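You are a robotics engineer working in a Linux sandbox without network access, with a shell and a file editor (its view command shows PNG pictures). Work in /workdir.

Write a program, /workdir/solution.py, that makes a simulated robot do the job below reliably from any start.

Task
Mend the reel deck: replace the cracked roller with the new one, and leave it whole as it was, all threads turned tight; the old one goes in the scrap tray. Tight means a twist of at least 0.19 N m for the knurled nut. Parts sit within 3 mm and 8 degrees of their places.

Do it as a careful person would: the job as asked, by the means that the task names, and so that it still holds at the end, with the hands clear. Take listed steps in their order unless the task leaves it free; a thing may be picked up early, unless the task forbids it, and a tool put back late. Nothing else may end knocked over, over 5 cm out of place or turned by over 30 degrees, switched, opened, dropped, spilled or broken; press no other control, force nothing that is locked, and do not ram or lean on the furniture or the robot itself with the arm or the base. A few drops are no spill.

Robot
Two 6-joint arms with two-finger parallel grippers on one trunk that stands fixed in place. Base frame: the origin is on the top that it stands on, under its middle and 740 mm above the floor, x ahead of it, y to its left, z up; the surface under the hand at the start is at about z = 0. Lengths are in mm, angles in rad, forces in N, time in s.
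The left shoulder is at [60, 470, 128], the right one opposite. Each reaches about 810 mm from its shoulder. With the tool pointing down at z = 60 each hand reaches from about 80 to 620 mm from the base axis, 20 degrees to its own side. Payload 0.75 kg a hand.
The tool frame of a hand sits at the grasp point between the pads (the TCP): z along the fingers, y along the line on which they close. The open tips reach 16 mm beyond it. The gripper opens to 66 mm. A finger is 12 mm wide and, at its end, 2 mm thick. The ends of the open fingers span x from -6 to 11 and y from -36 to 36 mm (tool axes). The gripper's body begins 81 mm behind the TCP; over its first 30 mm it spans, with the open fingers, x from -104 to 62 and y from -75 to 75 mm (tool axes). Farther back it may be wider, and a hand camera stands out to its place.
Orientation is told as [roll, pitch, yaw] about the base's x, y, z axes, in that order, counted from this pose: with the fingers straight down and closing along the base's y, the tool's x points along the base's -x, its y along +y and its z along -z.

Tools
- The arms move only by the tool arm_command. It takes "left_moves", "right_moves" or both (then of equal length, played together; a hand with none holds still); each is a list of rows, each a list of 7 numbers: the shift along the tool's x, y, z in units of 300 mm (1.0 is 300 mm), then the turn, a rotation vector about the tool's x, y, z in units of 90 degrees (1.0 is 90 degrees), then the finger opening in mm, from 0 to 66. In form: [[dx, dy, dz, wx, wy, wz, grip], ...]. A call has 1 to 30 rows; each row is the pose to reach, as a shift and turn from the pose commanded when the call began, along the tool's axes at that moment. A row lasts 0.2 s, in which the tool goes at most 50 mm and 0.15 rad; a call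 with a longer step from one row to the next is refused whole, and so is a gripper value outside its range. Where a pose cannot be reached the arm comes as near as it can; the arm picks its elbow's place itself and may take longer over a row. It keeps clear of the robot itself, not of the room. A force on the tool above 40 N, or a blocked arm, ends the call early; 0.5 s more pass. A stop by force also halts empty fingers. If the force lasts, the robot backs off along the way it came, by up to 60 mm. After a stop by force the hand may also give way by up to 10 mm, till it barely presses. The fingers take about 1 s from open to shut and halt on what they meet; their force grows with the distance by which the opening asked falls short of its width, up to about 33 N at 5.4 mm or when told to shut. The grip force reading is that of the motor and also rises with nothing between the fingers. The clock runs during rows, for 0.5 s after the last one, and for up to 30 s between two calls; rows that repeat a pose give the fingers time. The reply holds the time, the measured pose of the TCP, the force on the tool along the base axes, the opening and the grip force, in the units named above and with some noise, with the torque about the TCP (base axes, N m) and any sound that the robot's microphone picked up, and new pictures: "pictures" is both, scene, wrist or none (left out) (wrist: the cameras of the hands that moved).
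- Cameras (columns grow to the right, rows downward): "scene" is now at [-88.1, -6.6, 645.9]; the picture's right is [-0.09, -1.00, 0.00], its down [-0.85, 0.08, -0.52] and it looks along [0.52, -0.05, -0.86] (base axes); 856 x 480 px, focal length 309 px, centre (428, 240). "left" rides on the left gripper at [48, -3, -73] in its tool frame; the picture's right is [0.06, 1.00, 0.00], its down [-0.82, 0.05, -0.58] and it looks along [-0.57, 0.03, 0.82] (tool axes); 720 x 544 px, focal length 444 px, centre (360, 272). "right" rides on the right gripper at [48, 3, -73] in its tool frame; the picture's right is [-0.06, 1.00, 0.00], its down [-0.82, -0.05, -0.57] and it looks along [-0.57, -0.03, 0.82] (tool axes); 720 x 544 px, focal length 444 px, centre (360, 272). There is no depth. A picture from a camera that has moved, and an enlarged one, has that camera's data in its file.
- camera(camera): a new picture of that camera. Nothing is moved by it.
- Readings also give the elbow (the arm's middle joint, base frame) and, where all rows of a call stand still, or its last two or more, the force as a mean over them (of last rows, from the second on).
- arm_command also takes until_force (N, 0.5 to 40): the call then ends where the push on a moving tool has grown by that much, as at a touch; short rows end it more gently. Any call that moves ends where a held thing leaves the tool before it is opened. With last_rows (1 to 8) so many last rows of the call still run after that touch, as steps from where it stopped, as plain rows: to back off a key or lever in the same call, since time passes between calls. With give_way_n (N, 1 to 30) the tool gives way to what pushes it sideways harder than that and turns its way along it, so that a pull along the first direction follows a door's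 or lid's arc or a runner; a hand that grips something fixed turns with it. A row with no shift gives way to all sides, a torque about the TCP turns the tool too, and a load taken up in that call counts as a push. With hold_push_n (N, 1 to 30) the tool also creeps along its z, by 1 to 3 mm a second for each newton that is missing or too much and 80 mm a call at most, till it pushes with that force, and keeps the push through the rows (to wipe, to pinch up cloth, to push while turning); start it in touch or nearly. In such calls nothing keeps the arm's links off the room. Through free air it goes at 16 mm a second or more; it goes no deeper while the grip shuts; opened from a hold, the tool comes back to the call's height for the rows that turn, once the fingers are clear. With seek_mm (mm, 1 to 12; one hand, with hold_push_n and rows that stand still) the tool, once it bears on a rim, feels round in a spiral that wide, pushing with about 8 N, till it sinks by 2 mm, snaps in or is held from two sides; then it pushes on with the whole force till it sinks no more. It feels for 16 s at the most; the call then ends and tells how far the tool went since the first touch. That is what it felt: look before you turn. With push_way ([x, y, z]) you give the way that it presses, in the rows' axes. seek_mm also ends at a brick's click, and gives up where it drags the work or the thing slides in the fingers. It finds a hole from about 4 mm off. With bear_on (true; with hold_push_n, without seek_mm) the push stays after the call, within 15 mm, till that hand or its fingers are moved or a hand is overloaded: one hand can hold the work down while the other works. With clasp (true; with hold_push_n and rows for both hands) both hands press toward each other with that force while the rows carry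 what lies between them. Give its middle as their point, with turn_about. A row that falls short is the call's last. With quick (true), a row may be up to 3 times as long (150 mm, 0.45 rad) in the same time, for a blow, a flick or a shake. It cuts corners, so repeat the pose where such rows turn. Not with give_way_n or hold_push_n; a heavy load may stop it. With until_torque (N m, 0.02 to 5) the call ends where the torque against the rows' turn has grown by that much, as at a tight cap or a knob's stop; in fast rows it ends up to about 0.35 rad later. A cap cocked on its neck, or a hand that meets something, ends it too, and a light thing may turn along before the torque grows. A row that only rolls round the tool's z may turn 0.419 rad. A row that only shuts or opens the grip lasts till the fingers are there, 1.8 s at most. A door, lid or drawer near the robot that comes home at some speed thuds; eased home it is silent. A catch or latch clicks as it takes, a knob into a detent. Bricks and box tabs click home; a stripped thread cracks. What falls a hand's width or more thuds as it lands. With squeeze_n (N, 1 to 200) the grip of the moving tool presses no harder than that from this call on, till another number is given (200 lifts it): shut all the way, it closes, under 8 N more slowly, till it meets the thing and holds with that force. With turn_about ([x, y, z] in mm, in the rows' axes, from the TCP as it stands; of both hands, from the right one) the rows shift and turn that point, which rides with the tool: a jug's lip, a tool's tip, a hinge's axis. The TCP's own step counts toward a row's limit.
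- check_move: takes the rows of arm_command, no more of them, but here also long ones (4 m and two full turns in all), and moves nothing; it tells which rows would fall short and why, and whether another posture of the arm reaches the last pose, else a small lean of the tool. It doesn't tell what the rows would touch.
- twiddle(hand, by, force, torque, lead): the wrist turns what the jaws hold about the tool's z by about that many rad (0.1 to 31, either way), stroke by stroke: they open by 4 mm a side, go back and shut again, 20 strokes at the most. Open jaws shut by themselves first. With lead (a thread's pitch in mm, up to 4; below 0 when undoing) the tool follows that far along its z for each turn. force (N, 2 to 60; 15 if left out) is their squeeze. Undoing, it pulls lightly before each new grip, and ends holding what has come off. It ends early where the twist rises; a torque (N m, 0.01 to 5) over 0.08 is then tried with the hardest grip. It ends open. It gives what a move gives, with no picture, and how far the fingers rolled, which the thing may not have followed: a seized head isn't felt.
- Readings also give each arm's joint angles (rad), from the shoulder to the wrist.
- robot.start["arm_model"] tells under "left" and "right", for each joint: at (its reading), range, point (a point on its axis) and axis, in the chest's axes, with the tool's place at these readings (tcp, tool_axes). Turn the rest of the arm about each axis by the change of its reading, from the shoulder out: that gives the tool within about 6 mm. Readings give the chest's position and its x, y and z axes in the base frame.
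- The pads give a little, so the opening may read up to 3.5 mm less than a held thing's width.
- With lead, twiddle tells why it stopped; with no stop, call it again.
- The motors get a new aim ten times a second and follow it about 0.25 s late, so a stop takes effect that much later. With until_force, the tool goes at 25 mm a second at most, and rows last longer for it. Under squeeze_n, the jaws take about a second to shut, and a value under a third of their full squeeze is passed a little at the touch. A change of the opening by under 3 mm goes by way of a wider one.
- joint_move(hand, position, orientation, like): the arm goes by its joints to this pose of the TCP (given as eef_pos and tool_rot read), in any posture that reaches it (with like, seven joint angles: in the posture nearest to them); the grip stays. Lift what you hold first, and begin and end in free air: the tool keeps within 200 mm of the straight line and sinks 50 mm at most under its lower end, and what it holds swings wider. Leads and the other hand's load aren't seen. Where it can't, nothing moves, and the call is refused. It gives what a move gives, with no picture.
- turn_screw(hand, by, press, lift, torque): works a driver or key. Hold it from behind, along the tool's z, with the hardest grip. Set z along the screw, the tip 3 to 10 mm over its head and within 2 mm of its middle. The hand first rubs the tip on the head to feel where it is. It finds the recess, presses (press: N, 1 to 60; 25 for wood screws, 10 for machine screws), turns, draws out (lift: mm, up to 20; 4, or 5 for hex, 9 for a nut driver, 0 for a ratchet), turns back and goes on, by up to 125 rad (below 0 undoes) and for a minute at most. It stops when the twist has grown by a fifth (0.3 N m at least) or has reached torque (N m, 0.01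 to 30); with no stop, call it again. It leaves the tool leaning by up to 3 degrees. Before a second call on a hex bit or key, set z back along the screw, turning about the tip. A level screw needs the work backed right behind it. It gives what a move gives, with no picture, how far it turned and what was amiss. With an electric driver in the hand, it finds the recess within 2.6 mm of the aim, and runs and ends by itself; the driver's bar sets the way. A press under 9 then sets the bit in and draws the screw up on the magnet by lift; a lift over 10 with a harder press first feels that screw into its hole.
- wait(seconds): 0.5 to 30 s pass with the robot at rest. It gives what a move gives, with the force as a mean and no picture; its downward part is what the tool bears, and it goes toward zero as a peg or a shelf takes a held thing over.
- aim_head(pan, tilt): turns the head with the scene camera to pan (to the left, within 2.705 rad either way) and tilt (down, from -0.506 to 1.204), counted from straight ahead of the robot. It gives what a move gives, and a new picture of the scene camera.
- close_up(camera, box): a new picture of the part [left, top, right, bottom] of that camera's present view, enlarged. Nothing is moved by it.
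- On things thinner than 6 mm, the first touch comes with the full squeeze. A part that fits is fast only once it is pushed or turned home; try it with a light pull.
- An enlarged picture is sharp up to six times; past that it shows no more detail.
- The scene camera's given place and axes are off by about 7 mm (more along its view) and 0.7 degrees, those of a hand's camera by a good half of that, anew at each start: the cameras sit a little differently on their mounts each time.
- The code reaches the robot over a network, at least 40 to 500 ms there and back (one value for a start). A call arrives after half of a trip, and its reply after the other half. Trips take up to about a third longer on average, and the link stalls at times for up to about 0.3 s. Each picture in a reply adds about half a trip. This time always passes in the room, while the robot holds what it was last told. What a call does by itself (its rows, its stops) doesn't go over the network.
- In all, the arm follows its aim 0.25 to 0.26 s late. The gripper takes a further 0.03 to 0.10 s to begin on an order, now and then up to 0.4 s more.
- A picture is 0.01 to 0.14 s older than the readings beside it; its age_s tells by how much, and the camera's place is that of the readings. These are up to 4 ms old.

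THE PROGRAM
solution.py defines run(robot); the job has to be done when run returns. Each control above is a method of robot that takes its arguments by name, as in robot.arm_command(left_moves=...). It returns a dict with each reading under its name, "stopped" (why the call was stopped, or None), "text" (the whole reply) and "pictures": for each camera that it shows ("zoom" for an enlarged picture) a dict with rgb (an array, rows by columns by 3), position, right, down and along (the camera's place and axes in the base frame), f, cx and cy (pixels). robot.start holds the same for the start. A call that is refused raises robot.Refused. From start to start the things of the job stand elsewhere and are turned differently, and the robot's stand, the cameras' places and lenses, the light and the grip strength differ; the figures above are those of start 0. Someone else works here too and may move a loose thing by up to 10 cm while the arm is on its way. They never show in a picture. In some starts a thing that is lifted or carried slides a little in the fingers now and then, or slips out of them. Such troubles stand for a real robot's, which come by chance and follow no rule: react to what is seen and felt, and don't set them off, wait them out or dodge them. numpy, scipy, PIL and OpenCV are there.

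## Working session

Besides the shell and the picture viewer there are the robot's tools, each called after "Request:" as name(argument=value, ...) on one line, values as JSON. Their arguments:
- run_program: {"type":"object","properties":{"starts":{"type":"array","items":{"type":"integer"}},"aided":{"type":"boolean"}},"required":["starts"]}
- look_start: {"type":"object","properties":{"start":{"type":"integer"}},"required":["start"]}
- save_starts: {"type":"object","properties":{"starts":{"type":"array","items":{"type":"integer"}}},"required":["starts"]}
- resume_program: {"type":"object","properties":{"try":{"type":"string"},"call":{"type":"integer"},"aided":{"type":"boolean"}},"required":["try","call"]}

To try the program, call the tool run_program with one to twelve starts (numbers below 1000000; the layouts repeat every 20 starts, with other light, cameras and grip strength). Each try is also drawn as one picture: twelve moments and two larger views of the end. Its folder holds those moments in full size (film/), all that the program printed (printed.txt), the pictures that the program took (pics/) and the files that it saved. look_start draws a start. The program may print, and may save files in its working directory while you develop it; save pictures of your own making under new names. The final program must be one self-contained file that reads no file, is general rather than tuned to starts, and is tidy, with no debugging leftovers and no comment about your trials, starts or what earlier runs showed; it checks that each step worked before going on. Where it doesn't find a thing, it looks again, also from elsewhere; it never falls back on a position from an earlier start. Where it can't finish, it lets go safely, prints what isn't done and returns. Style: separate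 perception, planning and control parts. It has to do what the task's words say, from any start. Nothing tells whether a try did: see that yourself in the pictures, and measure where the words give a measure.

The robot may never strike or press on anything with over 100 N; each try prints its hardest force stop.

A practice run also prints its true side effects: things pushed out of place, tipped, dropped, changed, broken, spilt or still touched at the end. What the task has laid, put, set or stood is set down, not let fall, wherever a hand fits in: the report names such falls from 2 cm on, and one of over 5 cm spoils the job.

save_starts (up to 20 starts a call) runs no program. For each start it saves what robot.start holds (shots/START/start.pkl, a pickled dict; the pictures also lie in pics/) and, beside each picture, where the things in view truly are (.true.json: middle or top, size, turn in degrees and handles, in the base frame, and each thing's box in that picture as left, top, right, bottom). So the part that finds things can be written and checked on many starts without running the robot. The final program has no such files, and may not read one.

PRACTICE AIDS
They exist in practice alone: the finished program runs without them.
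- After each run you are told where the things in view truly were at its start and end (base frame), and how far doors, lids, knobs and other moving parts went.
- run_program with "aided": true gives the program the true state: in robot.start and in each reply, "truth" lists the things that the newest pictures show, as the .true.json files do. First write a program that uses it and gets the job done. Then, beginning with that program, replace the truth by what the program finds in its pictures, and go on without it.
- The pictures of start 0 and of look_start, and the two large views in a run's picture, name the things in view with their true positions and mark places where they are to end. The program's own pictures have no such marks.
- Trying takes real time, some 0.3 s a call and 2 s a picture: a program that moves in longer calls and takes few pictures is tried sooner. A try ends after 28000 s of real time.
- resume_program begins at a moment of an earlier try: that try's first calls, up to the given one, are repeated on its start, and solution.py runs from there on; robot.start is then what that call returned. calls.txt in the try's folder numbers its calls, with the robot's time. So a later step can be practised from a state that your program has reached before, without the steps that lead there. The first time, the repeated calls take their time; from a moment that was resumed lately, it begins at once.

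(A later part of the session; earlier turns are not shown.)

```bash
cd /workdir && cat src/c_things.py src/d_plan.py
```

```text
@dataclass(frozen=True)
class Shape:
    """A kind of part. Its frame lies in its foot."""

    outline: object
    size: tuple
    pinch: float
    waist: float
    colour: object
    ups: tuple = (0.0,)

    @property
    def is_round(self):
        return isinstance(self.outline, RoundOutline)

    def hull(self):
        if self.is_round:
            return np.vstack([round_edge((0, 0, z), radius + 1, 12, ANY)[:, :3]
                              for radius, *ends in self.outline.discs for z in ends])
        return np.array([(x * self.size[0], y * self.size[1], z) for x in (-0.53, 0.53) for y in (-0.51, 0.51)
                         for z in (0, self.size[2] / 2)])


def is_brass(shade, green, warm):
    return warm + green > 0.22


def is_black(shade, green, warm):
    return (shade < -0.85) & (warm < 0.25)


def is_brown(shade, green, warm):
    return (green < -0.06) & (green > -0.3) & (shade < -0.3)


def is_teal(shade, green, warm):
    return green > 0.33


def is_red(shade, green, warm):
    return green < -0.42


def is_bare(shade, green, warm):
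    return (np.abs(green) < 0.05) & (np.abs(warm) < 0.17) & (shade > -0.7)


# The deck's frame lies under its middle, with x toward the reels.
PLATE = 62.6
DECK_SIZE = (234.0, 270.0, PLATE)
STUDS = {"left": np.array([-42.0, 75.0, 93.0]), "right": np.array([-42.0, -75.0, 93.0])}
STUD_TOP, PITCH, THREAD = 104.0, 1.0, 6.0
COVER_SEAT = np.array([-42.0, 0.0, 80.0])
COVER_PLATE, COVER_RIDGE = (56.0, 184.0, 13.0), (24.0, 70.0, 27.0)
PIN, PIN_TOP = np.array([-42.0, -25.0, 66.0]), 85.0
TRAY_SIZE, TRAY_FLOOR = (130.0, 170.0, 30.0), 4.0
BENCH = ((-40.0, 560.0), (-600.0, 600.0))

DECK = Outline(
    box_edges(81.0, 101.5, -17.5, 17.5, PLATE, 4.4, DARK),
    box_edges(-108.2, -81.1, -112.6, -55.6, PLATE, 4.4, LINE),
    *[round_edge((60.4, s * 70.25, 67.5), 29.9, 32, DARK, 3.7) for s in (1, -1)],
    *[round_edge((60.4, s * 70.25, 69.0), 23.0, 24, RING) for s in (1, -1)],
    *[line_edge((-105, s * 125.5, 62.1), (105, s * 125.5, 62.1), 24, (0, -s, 0), WOOD) for s in (1, -1)],
    *[line_edge((x, y - 7, 67.7), (x, y + 7, 67.7), 4, (s, 0, 0), DARK, 3.5)
      for y in np.arange(5) * 25 - 4.85 for x, s in ((-105.0, -1), (-87.6, 1))],
    *[line_edge((-101, y, 67.7), (-91, y, 67.7), 4, (0, s, 0), DARK, 3.5) for y, s in ((-15.85, -1), (106.15, 1))])
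COVER_RIM = Outline(
    line_edge((28, -88, 13), (28, 88, 13), 36, (1, 0, 0), TEAL, 3),
    *[line_edge((-25, s * 92, 13), (25, s * 92, 13), 16, (0, s, 0), TEAL, 3) for s in (1, -1)],
    *[line_edge((-28, s * 67, 13), (-28, s * 89, 13), 8, (-1, 0, 0), TEAL, 3) for s in (1, -1)])
CLOSED_DECK = Outline(DECK, COVER_RIM.rows + np.r_[COVER_SEAT, np.zeros(8)])
COVER_OUTLINE = Outline(
    COVER_RIM, line_edge((-28, -58, 13), (-28, 58, 13), 24, (-1, 0, 0), TEAL, 11.6),
    *[line_edge((-8, s * 35.1, 25), (8, s * 35.1, 25), 8, (0, s, 0), FAINT_TEAL, 12) for s in (1, -1)],
    *[round_edge((0, s * 75, 13), 3.7, 8, ANY) for s in (1, -1)])
NUT_OUTLINE = RoundOutline([(8, 0.3, 9), (12.7, 9, 23)], [
    round_edge((0, 0, 1.1), 3.2, 24, DARK), round_edge((0, 0, 22.9), 3.55, 24, DARK)])
ROLLER_OUTLINE = RoundOutline([(15, 0, 18)], [
    round_edge((0, 0, z), radius, 16, ANY) for radius, z in ((8, -0.1), (8, 18.1), (3.3, 1.2), (3.3, 16.8))])

COVER = Shape(COVER_OUTLINE, (56, 184, 27), 20, 23, is_teal, (-0.35, 0.0, 0.35))
NUT = Shape(NUT_OUTLINE, (26, 26, 23), 14, 25, is_brass, (0.0, 1.1, np.pi / 2, np.pi))
NEW_ROLLER = Shape(ROLLER_OUTLINE, (30, 30, 18), 10, 29.5, is_black, (0.0, np.pi / 2))
OLD_ROLLER = Shape(ROLLER_OUTLINE, (30, 30, 18), 10, 29.5, is_brown, (0.0, np.pi / 2))


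def bench_grid(step):
    return np.stack(np.meshgrid(*[np.arange(low, high, step) for low, high in BENCH], [0.0], indexing="ij"), -1)[:, :, 0]


def tint(view, blur=0.5):
    """The picture's shade, green and warm, counted from the bench's own colour."""
    points = bench_grid(20.0)
    u, v = np.round(view.project(points[view.shows(points)])).astype(int).T
    return [cv2.GaussianBlur(c, (0, 0), blur) - np.median(c[v, u]) for c in (view.shade, view.green, view.warm)]


def bare_bench(view, step=4.0):
    """Points on the bench, and how far round each of them it is seen to be empty."""
    points = bench_grid(step)
    u, v = np.moveaxis(np.round(view.project(points)).astype(int), -1, 0)
    shown = view.shows(points)
    bare = shown & is_bare(*tint(view, 2.0))[v * shown, u * shown]
    return points, step * cv2.distanceTransform(np.pad(bare, 1).astype(np.uint8), cv2.DIST_L2, 5)[1:-1, 1:-1]


def over(frame, size, point, margin=0.0):
    return bool((np.abs(apply(inverse(frame), point)[:2]) < np.array(size[:2]) / 2 + margin).all())


def patches(view, colour, size, level):
    """Level poses of the patches that have this colour and about this size, if they rest at `level`."""
    mask = (colour(*tint(view)) & (view.hidden == 0)).astype(np.uint8)
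    reach = int(np.clip(3 * view.f / view.camera[2, 3], 1, 12))
    mask = cv2.morphologyEx(mask, cv2.MORPH_CLOSE, cv2.getStructuringElement(cv2.MORPH_ELLIPSE, (2 * reach + 1,) * 2))
    found = []
    for contour in cv2.findContours(mask, cv2.RETR_LIST, cv2.CHAIN_APPROX_NONE)[0]:
        points = view.on_plane(contour[:, 0], level + size[2] / 2)[:, :2].astype(np.float32)
        middle, (width, length), degrees = cv2.minAreaRect(points)
        if width > length:
            width, length, degrees = length, width, degrees + 90
        fits = all(0.6 * want - 5 < got < 1.2 * want + 22 for got, want in zip((width, length), size))
        if fits and all(low < at < high for at, (low, high) in zip(middle, BENCH)):
            found.append(upright((*middle, level), wrapped(np.radians(degrees), np.pi)))
    return found


def top_of(block):
    return block[0][2, 3] + block[1][2]


def level_under(point, supports):
    return max([0.0] + [top_of(block) for block in supports if over(*block, point, -12)])


def rough_places(view, shape, supports):
    """Where a part may lie: on one of these blocks, or on the bench where none of them hides it."""
    found = []
    for block in [*supports, (pose(), (np.inf, np.inf, 5.0))]:
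        for place in patches(view, shape.colour, shape.size, top_of(block)):
            pixel = view.project(place[:3, 3] + (0, 0, shape.size[2] / 2))
            hidden = any(over(*b, view.on_plane(pixel, top_of(b) + 10), -15) for b in supports if top_of(b) > top_of(block))
            if over(*block, place[:3, 3], 5) and not hidden:
                found.append(place)
    return found


def rough_decks(view):
    return [cover @ pose(-COVER_SEAT) for cover in patches(view, is_teal, COVER.size, COVER_SEAT[2])]


def fit_deck(view, outline, guess, doubt, pivot):
    """Fit the deck; `doubt` tells by how many mm the guess may be off, with turns about `pivot` to match."""
    starts = rough_poses(view, outline, guess) if doubt > 5 else [guess]
    spread = (doubt / 200,) * 3 + (doubt,) * 3
    return max((align(view, outline, guess, spread, pivot, start) for start in starts), key=lambda f: f.found)


def best_fit(view, shape, starts, spread, slack=1.2):
    fits = [align(view, shape.outline, start, spread, apply(start, (0, 0, shape.pinch)), reaches=reaches, slack=slack)
            for start in starts for reaches in ((4, 3, 3), (12, 8, 5, 3, 3))]
    return max(fits, key=lambda f: f.quality)


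def fit_held(view, shape, hold):
    """The pose of a part in the fingers, where it may have slid and swung. The view is in the tool's frame."""
    spread, slack = (0.02, 0.1, 0.01, 3, 0.6, 3), 1.8 if shape.is_round else 1.2
    fit = best_fit(view, shape, [hold], spread, slack)
    if fit.good(30, 0.72) and gap(fit.place, hold)[0] < 1:
        return fit
    pinch = pose(apply(hold, (0, 0, shape.pinch)))
    swung = [pinch @ pose(axes=turn("y", a)) @ inverse(pinch) @ hold for a in np.arange(-0.7, 0.71, 0.035)]
    starts = likely_poses(view, shape.outline, swung, grid((12, 1), (1, 1), (12, 1)))
    return best_fit(view, shape, [hold] + starts, spread, slack)


def fit_resting(view, shape, guess, span):
    """The pose of a part that rests within `span` of the guess, turned about as the guess is."""
    turns = [0.0] if shape.is_round else np.arange(-span, span + 1, 2) / 100
    places = [pose(guess[:3, 3], turn("z", a) @ guess[:3, :3]) for a in turns]
    shifts = grid((span, 1), (span, 1), (span * 0.6, 2))
    return best_fit(view, shape, [guess] + likely_poses(view, shape.outline, places, shifts), (0.02, 0.02, 0.02, 4, 4, 4))


def fit_cover(view, guess):
    """The pose of the cover's rim, exact enough to find the studs. The view is in the deck's frame."""
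    start = fit_resting(view, COVER, guess, 10).place
    return align(view, COVER_RIM, guess, (0.03, 0.004, 0.1, 9, 9, 9), apply(guess, (0, 0, 13)), start, (6, 4, 3, 3))


def fit_anyhow(view, shape, guess, span):
    """The pose of a part that may lie near the guess in any way."""
    middle = pose(apply(guess, (0, 0, shape.size[2] / 2)))
    fits = [fit_resting(view, shape, guess, span)]
    if not shape.is_round and fits[0].good(30, 0.75):
        return fits[0]
    for up in shape.ups:
        if shape.is_round:
            turns = [turn("z", a) @ turn("y", up) for a in np.arange(0, 2 * np.pi, 0.2 if np.sin(up) > 0.5 else 7)]
        else:
            turns = [turn("z", yaw_of(guess) + a) @ turn("x", b) @ turn("y", up)
                     for a in np.arange(-0.15, 0.16, 0.075) for b in np.arange(-0.3, 0.31, 0.1)]
        places = [middle @ pose(axes=axes) @ pose((0, 0, -shape.size[2] / 2)) for axes in turns]
        starts = likely_poses(view, shape.outline, places, grid((span, 1.5), (span, 1.5), (span, 3)), keep=3)
        fits.append(best_fit(view, shape, starts, (0.15, 0.15, 0.15, 4, 4, 4)))
    best = max(fits, key=lambda f: f.quality)
    return best if best.quality > fits[0].quality + 3 else fits[0]




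# ---------------------------------------------------------------- planning

PINCH_DEPTH = 12.0
TRAVEL_HEIGHT = 160.0
LEANS, PLUMB = (0.62, 0.74, -0.85, -0.95), (0.01, -0.01)
ROBOT_BLOCKS = [(pose(), (70, 70, 700)), *[(pose(shoulder(side) * (1, 1, 0)), (170, 170, 90)) for side in SIDE]]
DECK_BLOCKS = [((0, 0), DECK_SIZE), ((-96, 45), (18, 122, 68)), ((-30, 40), (17, 40, 79)), ((-23.5, -25), (6, 6, 83)),
               *[((x, s * y), size) for s in (1, -1) for x, y, size in (
                   (60, 70, (60, 60, 69)), (60, 70, (8, 8, 85)), (-10, 110, (10, 10, 76)), (-42, 75, (10, 10, 90)))]]


def other(side):
    return "left" if side == "right" else "right"


def viewing_yaw(side):
    """With this yaw a hand's camera looks over the deck."""
    return 0.6 * SIDE[side]


def backed(tool, distance):
    return tool @ pose((0, 0, -distance))


def gripper_points(opening):
    fingers = [(x, s * (opening / 2 + share * min(2 + back / 2, 42)), TIP - back) for back in np.arange(0, 97, 8)
               for x in (-4 - back / 3, 0, 7 + back / 4) for share in (0, 0.5, 1) for s in (1, -1)]
    body = [(x, y, z) for x in np.linspace(-104, 62, 9) for y in np.linspace(-75, 75, 7) for z in (-81, -111)]
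    return np.array(fingers + body)


def clearances(tool, opening, blocks):
    """How far the gripper stays from the bench and from each block (a level pose with a size)."""
    points = apply(tool, gripper_points(opening))
    found = [points[:, 2].min()]
    for place, size in blocks:
        local = apply(inverse(place), points)
        out = np.c_[np.abs(local[:, :2]) - np.array(size[:2]) / 2, local[:, 2] - size[2]]
        found.append((np.linalg.norm(out.clip(0), axis=1) + out.max(1).clip(max=0)).min())
    return np.array(found)


def best_pose(hand, choices, opening, blocks, margin=0.0, approach=35.0):
    """Of these poses of a part and its pose in the fingers, the pair that suits the arm and leaves most room."""
    def cost(choice):
        tool = choice[0] @ inverse(choice[1])
        way = [tool, backed(tool, approach)]
        if lean_of(tool) > 0.3:
            way.append(raised(way[1], TRAVEL_HEIGHT - way[1][2, 3]))
        if not all(map(hand.reaches, way)):
            return np.inf
        room = np.min([clearances(p, opening, blocks) for p in way], 0)
        if room[0] < 0 or room[1:].min() < margin:
            return np.inf
        yaw = wrapped(yaw_of(tool) - viewing_yaw(hand.side))
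        return 3 * (14 - room).clip(0).sum() + 5 * abs(yaw) + 40 * lean_of(tool)

    costs = [cost(choice) for choice in choices]
    return choices[np.argmin(costs)] if min(costs) < np.inf else None


def hold_for(shape, swing=0.0, spin=0.0):
    """A part's pose in the fingers, with its axis swung away from theirs."""
    return pose((0, 0, PINCH_DEPTH), TOOL_DOWN @ turn("y", swing) @ turn("z", spin)) @ pose((0, 0, -shape.pinch))


def tilt_of(place):
    return float(np.arccos(np.clip(place[2, 2], -1, 1)))


def spun(shape, place):
    """The poses in which a part looks the same."""
    return [place @ upright((0, 0, 0), a) for a in np.arange(32) * np.pi / 16] if shape.is_round else [place]


def grasps(shape, place, leans=LEANS):
    """Ways to take a part. One that has fallen over is taken with the hand leaning toward its top."""
    if not shape.is_round:
        return [(place, hold_for(shape, spin=spin)) for spin in (np.pi / 2, -np.pi / 2)]
    tilt = tilt_of(place)
    if tilt < 0.6:
        return [(p, hold_for(shape)) for p in spun(shape, place)]
    if tilt > 2.6:
        return [(p, hold_for(shape, np.sign(lean) * np.pi - lean)) for p in spun(shape, place) for lean in leans]
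    lying = upright(place[:3, 3], np.arctan2(place[1, 2], place[0, 2])) @ pose(axes=turn("y", tilt))
    return [(lying @ upright((0, 0, 0), np.pi * (lean < 0)), hold_for(shape, np.sign(lean) * tilt - lean))
            for lean in leans]


def rests(shape, hold):
    """The poses in which a held part can be set on the bench as far as the hand leans, the most upright first."""
    if not shape.is_round:
        return [pose()]
    swing = np.arctan2(-hold[0, 2], -hold[2, 2])
    heights = {0.0: shape.pinch, np.pi / 2: shape.size[0] / 2, np.pi: shape.size[2] - shape.pinch}
    return [pose((0, 0, height), turn("y", np.sign(swing) * tilt)) @ pose((0, 0, -shape.pinch))
            for tilt, height in heights.items() if abs(abs(swing) - tilt) < 1.15]


def free_spots(points, room, shape, near, level_axes):
    """Spots with room for the part and the fingers, the nearest first."""
    step = points[1, 0, 0] - points[0, 0, 0]
    for along in np.linspace(-1, 1, 5) * (shape.size[1] - shape.size[0]) / 2:
        shift = np.round(along * level_axes[:2, 1] / step).astype(int)
        room = np.minimum(room, np.roll(room, shift, (0, 1)))
    spots = points[room > 42]
    return [pose(spot, level_axes) for spot in spots[np.argsort(np.linalg.norm(spots[:, :2] - near, axis=1))][::3]]
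```

```bash
cd /workdir && cat src/e_hand.py src/f_job.py
```

```text
# ----------------------------------------------------------------- control

class Link:
    """The robot, with its newest readings."""

    def __init__(self, robot):
        self.robot = robot
        self.readings = robot.start

    def call(self, name, **arguments):
        try:
            reply = getattr(self.robot, name)(**arguments)
        except self.robot.Refused as refusal:
            raise Trouble(f"{name} was refused: {refusal}") from refusal
        if "left_eef_pos" in reply:
            self.readings = reply
        return reply


class Hand:
    """One arm. Takes true poses, and makes up for its reading error and its joints' friction."""

    SHOULDER_GIVE = 0.0076

    def __init__(self, link, side):
        self.link, self.side = link, side
        self.opening, self.load, self.doubt = 66.0, None, 15.0
        self.mount = inverse(self.told()) @ View(link.readings["pictures"][side]).told
        self.error_shift, self.error_turn = np.zeros(3), np.eye(3)
        self.rest_rising = np.array([-2.0, 10.0, 0.0, -3.0, -3.0, -4.0]) / 1000
        self.rest_falling = np.array([2.0, 38.0, 8.0, 3.0, 3.0, 4.0]) / 1000
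        self.lose_aim()

    def reading(self, name):
        return self.link.readings[f"{self.side}_{name}"]

    def told(self):
        return pose(self.reading("eef_pos"), Rotation.from_euler("xyz", self.reading("tool_rot")).as_matrix() @ TOOL_DOWN)

    def heading(self, tool):
        offset = tool[:3, 3] - shoulder(self.side)
        return turn("z", np.arctan2(offset[1], offset[0]))

    def error_at(self, tool):
        heading = self.heading(tool)
        return heading @ self.error_turn @ heading.T

    def true(self):
        told = self.told()
        return pose(told[:3, 3] + self.error_shift, self.error_at(told) @ told[:3, :3])

    def as_told(self, tool):
        return pose(tool[:3, 3] - self.error_shift, self.error_at(tool).T @ tool[:3, :3])

    def correct(self, tool):
        """Take this as the true pose that goes with the present readings."""
        told = self.told()
        heading = self.heading(told)
        self.error_shift = tool[:3, 3] - told[:3, 3]
        self.error_turn = heading.T @ tool[:3, :3] @ told[:3, :3].T @ heading

    def reaches(self, tool):
        return reachable(self.side, self.as_told(tool))

    def lose_aim(self):
        """The robot has changed the commanded pose itself: estimate it from the motors' torque."""
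        told = self.told()
        lever = (told[:3, 3] - WRIST * told[:3, 2] - shoulder(self.side)) / 1000
        torque = np.cross(lever, self.reading("ft_force")) @ self.heading(told)[:, 1]
        lag = (self.rest_rising + self.rest_falling) / 2
        lag[1] += self.SHOULDER_GIVE * (torque - 0.5)
        self.aim, self.aim_known = joint_angles(self.side, told) - lag, False

    def renew_aim(self):
        """In free air, command the estimated aim outright, so that it is known again."""
        if not self.aim_known:
            aim = tool_pose(self.side, self.aim)
            self.link.call("joint_move", hand=self.side, position=aim[:3, 3].tolist(),
                           orientation=Rotation.from_matrix(aim[:3, :3] @ TOOL_DOWN).as_euler("xyz").tolist(),
                           like=list(self.reading("joint angles")))
            self.aim_known = True

    def send(self, aims, **options):
        start = inverse(tool_pose(self.side, self.aim))
        steps = [start @ tool_pose(self.side, aim) for aim in aims]
        rows = [[*(s[:3, 3] / 300).tolist(), *(to_rotvec(s[:3, :3]) / (np.pi / 2)).tolist(), float(self.opening)]
                for s in steps]
        reply = self.link.call("arm_command", **{f"{self.side}_moves": rows}, **options)
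        self.aim = aims[-1]
        if reply["stopped"] or "out of reach" in reply["text"] or "hold_push_n" in options:
            self.lose_aim()
        self.check_load()
        return reply

    def check_load(self):
        if self.load and self.reading("gripper_width") < self.load.shape.waist - 7:
            part, self.load = self.load, None
            part.place, part.lost = self.true() @ part.hold, True
            raise Trouble(f"the {part.name} slipped out of the fingers")

    def path(self, goal, step):
        """Joint angles along a straight line. The last joint takes the way that stays within its range."""
        ends = [joint_angles(self.side, p) for p in (self.told(), goal)]
        bare = [tool_pose(self.side, q * (1, 1, 1, 1, 1, 0)) for q in ends]
        distance, angle = gap(*bare)
        count = int(np.ceil(max(distance / step, (angle + abs(ends[1][5] - ends[0][5])) / 0.11, 1)))
        path = []
        for share in np.linspace(0, 1, count + 1):
            q = joint_angles(self.side, between(*bare, share))
            path.append(np.r_[q[:5], ends[0][5] + share * (ends[1][5] - ends[0][5])])
        return path

    def move(self, target, step=22.0, free=True, **options):
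        """Go straight to a true pose. Only a move through free air teaches about friction."""
        q, *path = self.path(self.as_told(target), step)
        aim, way, aims = self.aim, np.zeros(6), []
        for wanted in path:
            moves = np.abs(wanted - q) > 0.0012
            way = np.where(moves, np.sign(wanted - q), way)
            q = np.where(moves, wanted, q)
            aim = np.where(moves, q - np.where(way > 0, self.rest_rising, self.rest_falling), aim)
            aims.append(aim)
        known = self.aim_known
        for first in range(0, len(aims), 26):
            rows = aims[first:first + 26]
            reply = self.send(rows + rows[-1:], **options)
            if reply["stopped"]:
                return reply
        if free and known and self.aim_known:
            lag = joint_angles(self.side, self.told()) - self.aim
            self.rest_rising += 0.5 * (way > 0) * np.clip(lag - self.rest_rising, -0.012, 0.012)
            self.rest_falling += 0.5 * (way < 0) * np.clip(lag - self.rest_falling, -0.012, 0.012)
        return reply

    def glide(self, target, step=22.0):
        self.renew_aim()
        if self.move(target, step)["stopped"]:
            raise Trouble(f"the {self.side} hand met something on its way")

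    def settle(self, target, across=0.8, height=1.5):
        """Move through free air, and correct until the readings agree. The joints stick, so the bar sinks."""
        for leeway in (1, 1, 1.1, 1.25, 1.5, 1.8, 2.2, 3, 5):
            self.glide(target)
            miss = np.abs(self.true() - target)[:3, 3] / leeway
            if np.hypot(*miss[:2]) < across and miss[2] < height and gap(self.true(), target)[1] < 0.015 * leeway:
                return
        raise Trouble(f"the {self.side} hand does not get to its place")

    def travel(self, target):
        """Go up, across and down to a pose in free air."""
        here = self.true()
        if np.linalg.norm((target - here)[:2, 3]) > 30 or gap(here, target)[1] > 0.5:
            if here[2, 3] < TRAVEL_HEIGHT - 10:
                self.glide(raised(here, TRAVEL_HEIGHT - here[2, 3]))
            if target[2, 3] < TRAVEL_HEIGHT - 10:
                self.glide(raised(target, TRAVEL_HEIGHT - target[2, 3]))
            self.doubt = max(self.doubt, 3.0)
        self.settle(target, 3, 3)

    def pull(self):
        """Rise in small steps. Tell whether the load comes along, or holds the hand back."""
        start = self.true()
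        for height in (8, 12, 16, 20):
            self.move(raised(start, height), step=3, free=False)
            if self.true()[2, 3] > start[2, 3] + 6.5:
                return True
            if self.reading("ft_force")[2] < -18:
                break
        return False

    def grip(self, opening, **options):
        self.opening = opening
        return self.send([self.aim], **options)

    def roll(self, angle, step=0.4, **options):
        """Turn the last joint alone; positive is clockwise seen from above."""
        count = max(1, int(np.ceil(abs(angle) / step)))
        change = np.array([0, 0, 0, 0, 0, SIDE[self.side] * angle / count])
        return self.send([self.aim + change * k for k in (*range(1, count + 1), count)], **options)

    def wrist(self):
        """The last joint's angle, counted as in roll."""
        return SIDE[self.side] * self.reading("joint angles")[-1]

    def wrist_for(self, place):
        """The last joint's angle when pointing down with this level pose's yaw."""
        return SIDE[self.side] * joint_angles(self.side, self.as_told(place @ pose(axes=TOOL_DOWN)))[5]

    def twist(self, angle):
        """Roll a little, and tell the torque against it."""
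        self.roll(angle)
        return self.reading("moment")[2]

    def picture(self):
        return self.link.call("camera", camera=self.side)["pictures"][self.side]

    def view(self):
        view = View(self.picture(), self.true() @ self.mount)
        hide_fingers(view, self.true(), self.reading("gripper_width"))
        return view


class Part:
    """A loose part: where it was last seen, and its pose in the fingers while it is held."""

    def __init__(self, name, shape):
        self.name, self.shape = name, shape
        self.place, self.hold, self.lost = pose(), None, True

    def middle(self):
        return apply(self.place, (0, 0, self.shape.size[2] / 2))

    def blocks(self):
        if self.shape is COVER:
            return [(self.place, COVER_PLATE), (self.place, COVER_RIDGE)]
        return [(pose(self.middle() - (0, 0, self.shape.size[2] / 2)), self.shape.size)]


class Workplace:
    """The two hands, and what they and the scene camera have seen of the things."""

    def __init__(self, robot):
        self.link = Link(robot)
        self.hands = {side: Hand(self.link, side) for side in SIDE}
        self.nuts = {side: Part(f"{side} nut", NUT) for side in SIDE}
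        self.cover = Part("cover", COVER)
        self.old, self.new = Part("cracked roller", OLD_ROLLER), Part("new roller", NEW_ROLLER)
        self.parts = [*self.nuts.values(), self.cover, self.old, self.new]
        self.deck, self.tray, self.deck_moved = None, None, False
        self.scene, self.scene_error, self.cover_range = None, pose(), 1.0

    def holder(self, part):
        return next((hand for hand in self.hands.values() if hand.load is part), None)

    def on_deck(self, point, yaw=0.0):
        return self.deck @ upright(point, yaw)

    def sits_at(self, part, point, across=2.0, height=2.0):
        if part.lost or self.holder(part):
            return False
        miss = apply(inverse(self.deck), part.place[:3, 3]) - point
        return np.hypot(*miss[:2]) < across and abs(miss[2]) < height and tilt_of(part.place) < 0.12

    def others(self, part):
        return [p for p in self.parts if p is not part and not p.lost and not self.holder(p)]

    def supports(self, part):
        """The blocks that a part may lie on."""
        if part is self.cover:
            return [(self.deck, (*DECK_SIZE[:2], COVER_SEAT[2]))]
        return [(self.deck, DECK_SIZE)] + [(p.place, COVER_PLATE) for p in self.others(part) if p is self.cover]

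    def blocks(self, but):
        """What a hand must keep clear of when it goes for a part."""
        found = ROBOT_BLOCKS + [(self.on_deck((*at, 0)), size) for at, size in DECK_BLOCKS]
        if self.tray is not None and not over(self.tray, TRAY_SIZE, but.place[:3, 3]):
            found.append((self.tray, TRAY_SIZE))
        return found + [block for part in self.others(but) for block in part.blocks()]

    def rest(self, hand, x=280.0):
        target = pointing_down((x, -350 * SIDE[hand.side], 230), viewing_yaw(hand.side))
        if gap(hand.true(), target)[0] > 40:
            hand.travel(target)

    def use(self, side):
        """A hand to work with; the other makes room."""
        self.rest(self.hands[other(side)])
        return self.hands[side]

    def nearer_side(self, place):
        return "left" if place[1, 3] > 0 else "right"

    def calibrate(self, hand):
        told = hand.mount
        for picture in (self.link.robot.start["pictures"][hand.side], None, None):
            if picture is None:
                hand.travel(raised(hand.true(), 30))
            fit = find_mount(picture or hand.picture(), told, hand.reading("gripper_width"))
            if fit.good(40, 0.6):
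                hand.mount = fit.place
                return
        raise Trouble(f"the {hand.side} camera does not show its fingers")

    def aim_head(self):
        eye = View(self.link.robot.start["pictures"]["scene"]).told[:3, 3]
        reply = self.link.call("aim_head", pan=0.0, tilt=float(np.arctan2(eye[2], 260 - eye[0])))
        self.scene = View(reply["pictures"]["scene"])

    def overview(self, points=((40, -520, 0), (40, 520, 0), (560, 0, 0))):
        """An enlarged picture from the scene camera that holds these points."""
        pixels = self.scene.project(apply(inverse(self.scene_error), points))
        box = np.r_[pixels.min(0) - 20, pixels.max(0) + 20].clip(0, self.scene.light.shape[::-1] * 2)
        view = View(self.link.call("close_up", camera="scene", box=box.astype(int).tolist())["pictures"]["zoom"])
        view.camera = self.scene_error @ view.told
        return view

    def overviews(self):
        """Pictures of the whole bench, with the hands out of the way in different places."""
        for x in (280.0, 430.0, 130.0):
            for hand in self.hands.values():
                self.rest(hand, x)
            yield self.overview()

    def find_deck(self, view):
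        """Find the deck and set the scene camera by it. The parts that sit on the deck go along."""
        closed = self.deck is None or self.sits_at(self.cover, COVER_SEAT)
        guesses = rough_decks(view) if closed else []
        if self.deck is not None:
            guesses += [shifted(self.deck, (*shift, 0)) for shift in grid((60, 60), (60, 60))]
        for guess in guesses:
            fit = fit_deck(view, CLOSED_DECK if closed else DECK, guess, 10.0, guess[:3, 3])
            if fit.good(150, 0.6):
                deck = upright(view.on_plane(view.project(fit.place[:3, 3]), 0.0), yaw_of(fit.place))
                self.scene_error = deck @ inverse(fit.place) @ self.scene_error
                view.camera = self.scene_error @ view.told
                for part in self.parts:
                    if self.deck is not None and over(self.deck, DECK_SIZE, part.place[:3, 3]):
                        part.place = deck @ inverse(self.deck) @ part.place
                self.deck = deck
                return True
        return False

    def find_tray(self, view):
        trays = patches(view, is_red, TRAY_SIZE, 0.0)
        if trays:
            self.tray = trays[0]
        return bool(trays)

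    def survey(self):
        if not any(self.find_deck(view) and self.find_tray(view) for view in self.overviews()):
            raise Trouble("the deck and the scrap tray were not found")
        for hand in self.hands.values():
            hand.doubt = max(hand.doubt, 4.0)

    def take_bearings(self, hand, view):
        """Correct a hand's pose by the deck, unless too little of the deck is in the picture."""
        outline = CLOSED_DECK if self.sits_at(self.cover, COVER_SEAT) else DECK
        for doubt in (hand.doubt, 15.0):
            fit = fit_deck(view, outline, self.deck, doubt, hand.true()[:3, 3])
            if doubt < 5 and fit.shown < 28:
                return
            if fit.good(*((36, 0.6) if doubt > 5 else (20, 0.5))):
                hand.correct(self.deck @ inverse(fit.place) @ hand.true())
                hand.doubt, view.camera = 0.8, hand.true() @ hand.mount
                return
        raise DeckMoved(f"the {hand.side} camera does not show the deck where it was")

    def watch_cover(self, guess):
        """The pose of the cover over the deck, from the scene camera. The cover hides the deck from the hand's own."""
        view = self.overview(apply(self.deck, grid((1, 1), (1, 1), (0, 1)) * (100, 115, 0) + (0, 0, PLATE)))
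        deck = fit_deck(view, DECK, self.deck, 4.0, self.deck[:3, 3])
        if not deck.good(100, 0.4):
            raise DeckMoved("the scene camera does not show the deck where it was")
        view = view.within(deck.place)
        fit = fit_cover(view, inverse(self.deck) @ guess)
        if not fit.good(35, 0.4):
            raise Trouble("the scene camera does not show the cover")
        ray = fit.place[:3, 3] - view.camera[:3, 3]
        return self.deck @ shifted(fit.place, (self.cover_range - 1) * ray)

    def gauge_cover(self):
        """The cover on its seat tells how far off its range comes out in this light."""
        eye = (self.scene_error @ self.scene.told)[2, 3]
        self.cover_range *= (eye - COVER_SEAT[2]) / (eye - self.watch_cover(self.on_deck(COVER_SEAT))[2, 3])

    def look(self, hand):
        """A picture from a hand. It tells how the load sits and, over the deck, where the hand truly is."""
        view, part = hand.view(), hand.load
        if part:
            fit = fit_held(view.within(hand.true()), part.shape, part.hold)
            if not fit.good(20, 0.45):
                raise Trouble(f"the {part.name} is not seen in the fingers")
            part.hold = fit.place
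            view.hide(apply(hand.true() @ part.hold, part.shape.hull()))
        if part is self.cover and over(self.deck, DECK_SIZE, hand.true()[:3, 3]):
            hand.correct(self.watch_cover(hand.true() @ part.hold) @ inverse(part.hold))
        elif over(self.deck, DECK_SIZE, hand.true()[:3, 3]):
            self.take_bearings(hand, view)
        if part:
            part.place = hand.true() @ part.hold
        return view

    def find_bearings(self, hand):
        """Learn a hand's reading error from a wide view of the deck."""
        if hand.doubt > 5:
            hand.travel(self.on_deck(STUDS[hand.side] + (-25, 0, 95), viewing_yaw(hand.side)) @ pose(axes=TOOL_DOWN))
            self.look(hand)

    def is_borne(self, part, place):
        """Whether a part in this pose rests on something, and neither floats nor lies within it."""
        hull = apply(place, part.shape.hull())
        supports = self.supports(part)
        highest = max([0.0] + [top_of(block) for block in supports if over(*block, hull.mean(0), 12)])
        return level_under(hull.mean(0), supports) - 14 < hull[:, 2].min() < highest + 24

    def sight(self, hand, part, span, fallen=False):
        """Look for a part near its believed place; tell whether it is there."""
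        fit = (fit_anyhow if fallen else fit_resting)(self.look(hand), part.shape, part.place, span)
        part.lost = not (fit.good(25, 0.58) and self.is_borne(part, fit.place))
        if not part.lost:
            part.place = fit.place
        return not part.lost

    def hover(self, hand, part):
        """Look at a part from above; tell whether it is there."""
        self.find_bearings(hand)
        spot = upright(part.middle() - (0, 0, part.shape.size[2] / 2), yaw_of(part.place))
        for height in (55, 35):
            best = best_pose(hand, grasps(part.shape, raised(spot, height)), hand.opening, self.blocks(part), approach=0)
            if best:
                hand.travel(best[0] @ inverse(best[1]))
                return self.sight(hand, part, 20, fallen=True)
        return False

    def close_views(self, around):
        for shift in ((0, 0), (-60, 130), (-60, -130), (-150, 0)):
            above = pointing_down(np.r_[around[:2, 3] + shift, 220.0])
            hand = self.use(self.nearer_side(above))
            above = above @ upright((0, 0, 0), -viewing_yaw(hand.side))
            if hand.reaches(above) and above[0, 3] > 140:
                hand.travel(above)
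                yield hand.view()

    def candidates(self, part, view):
        """Where the picture shows something like the part, the best match first."""
        taken = [p.middle() for p in self.others(part) if p.shape.is_round and part.shape.is_round]
        guesses = [guess for guess in rough_places(view, part.shape, self.supports(part))
                   if all(np.linalg.norm(guess[:2, 3] - middle[:2]) > 20 for middle in taken)]
        fits = []
        for guess in sorted(guesses, key=lambda g: gap(g, part.place)[0])[:8]:
            if abs(wrapped(yaw_of(guess) - yaw_of(part.place))) > np.pi / 2:
                guess = guess @ upright((0, 0, 0), np.pi)
            close = self.overview(apply(guess, part.shape.hull()))
            fits.append((fit_anyhow(close, part.shape, guess, 12).quality, guess))
        return [guess for _, guess in sorted(fits, key=lambda f: -f[0])]

    def search(self, part):
        """Find a part anew, and check it from close by."""
        last = part.place
        for view in itertools.chain(self.overviews(), self.close_views(last)):
            for guess in self.candidates(part, view)[:2]:
                part.place = guess
                if self.hover(self.use(self.nearer_side(guess)), part):
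                    return
            part.place = last
        raise Trouble(f"the {part.name} was not found")
```

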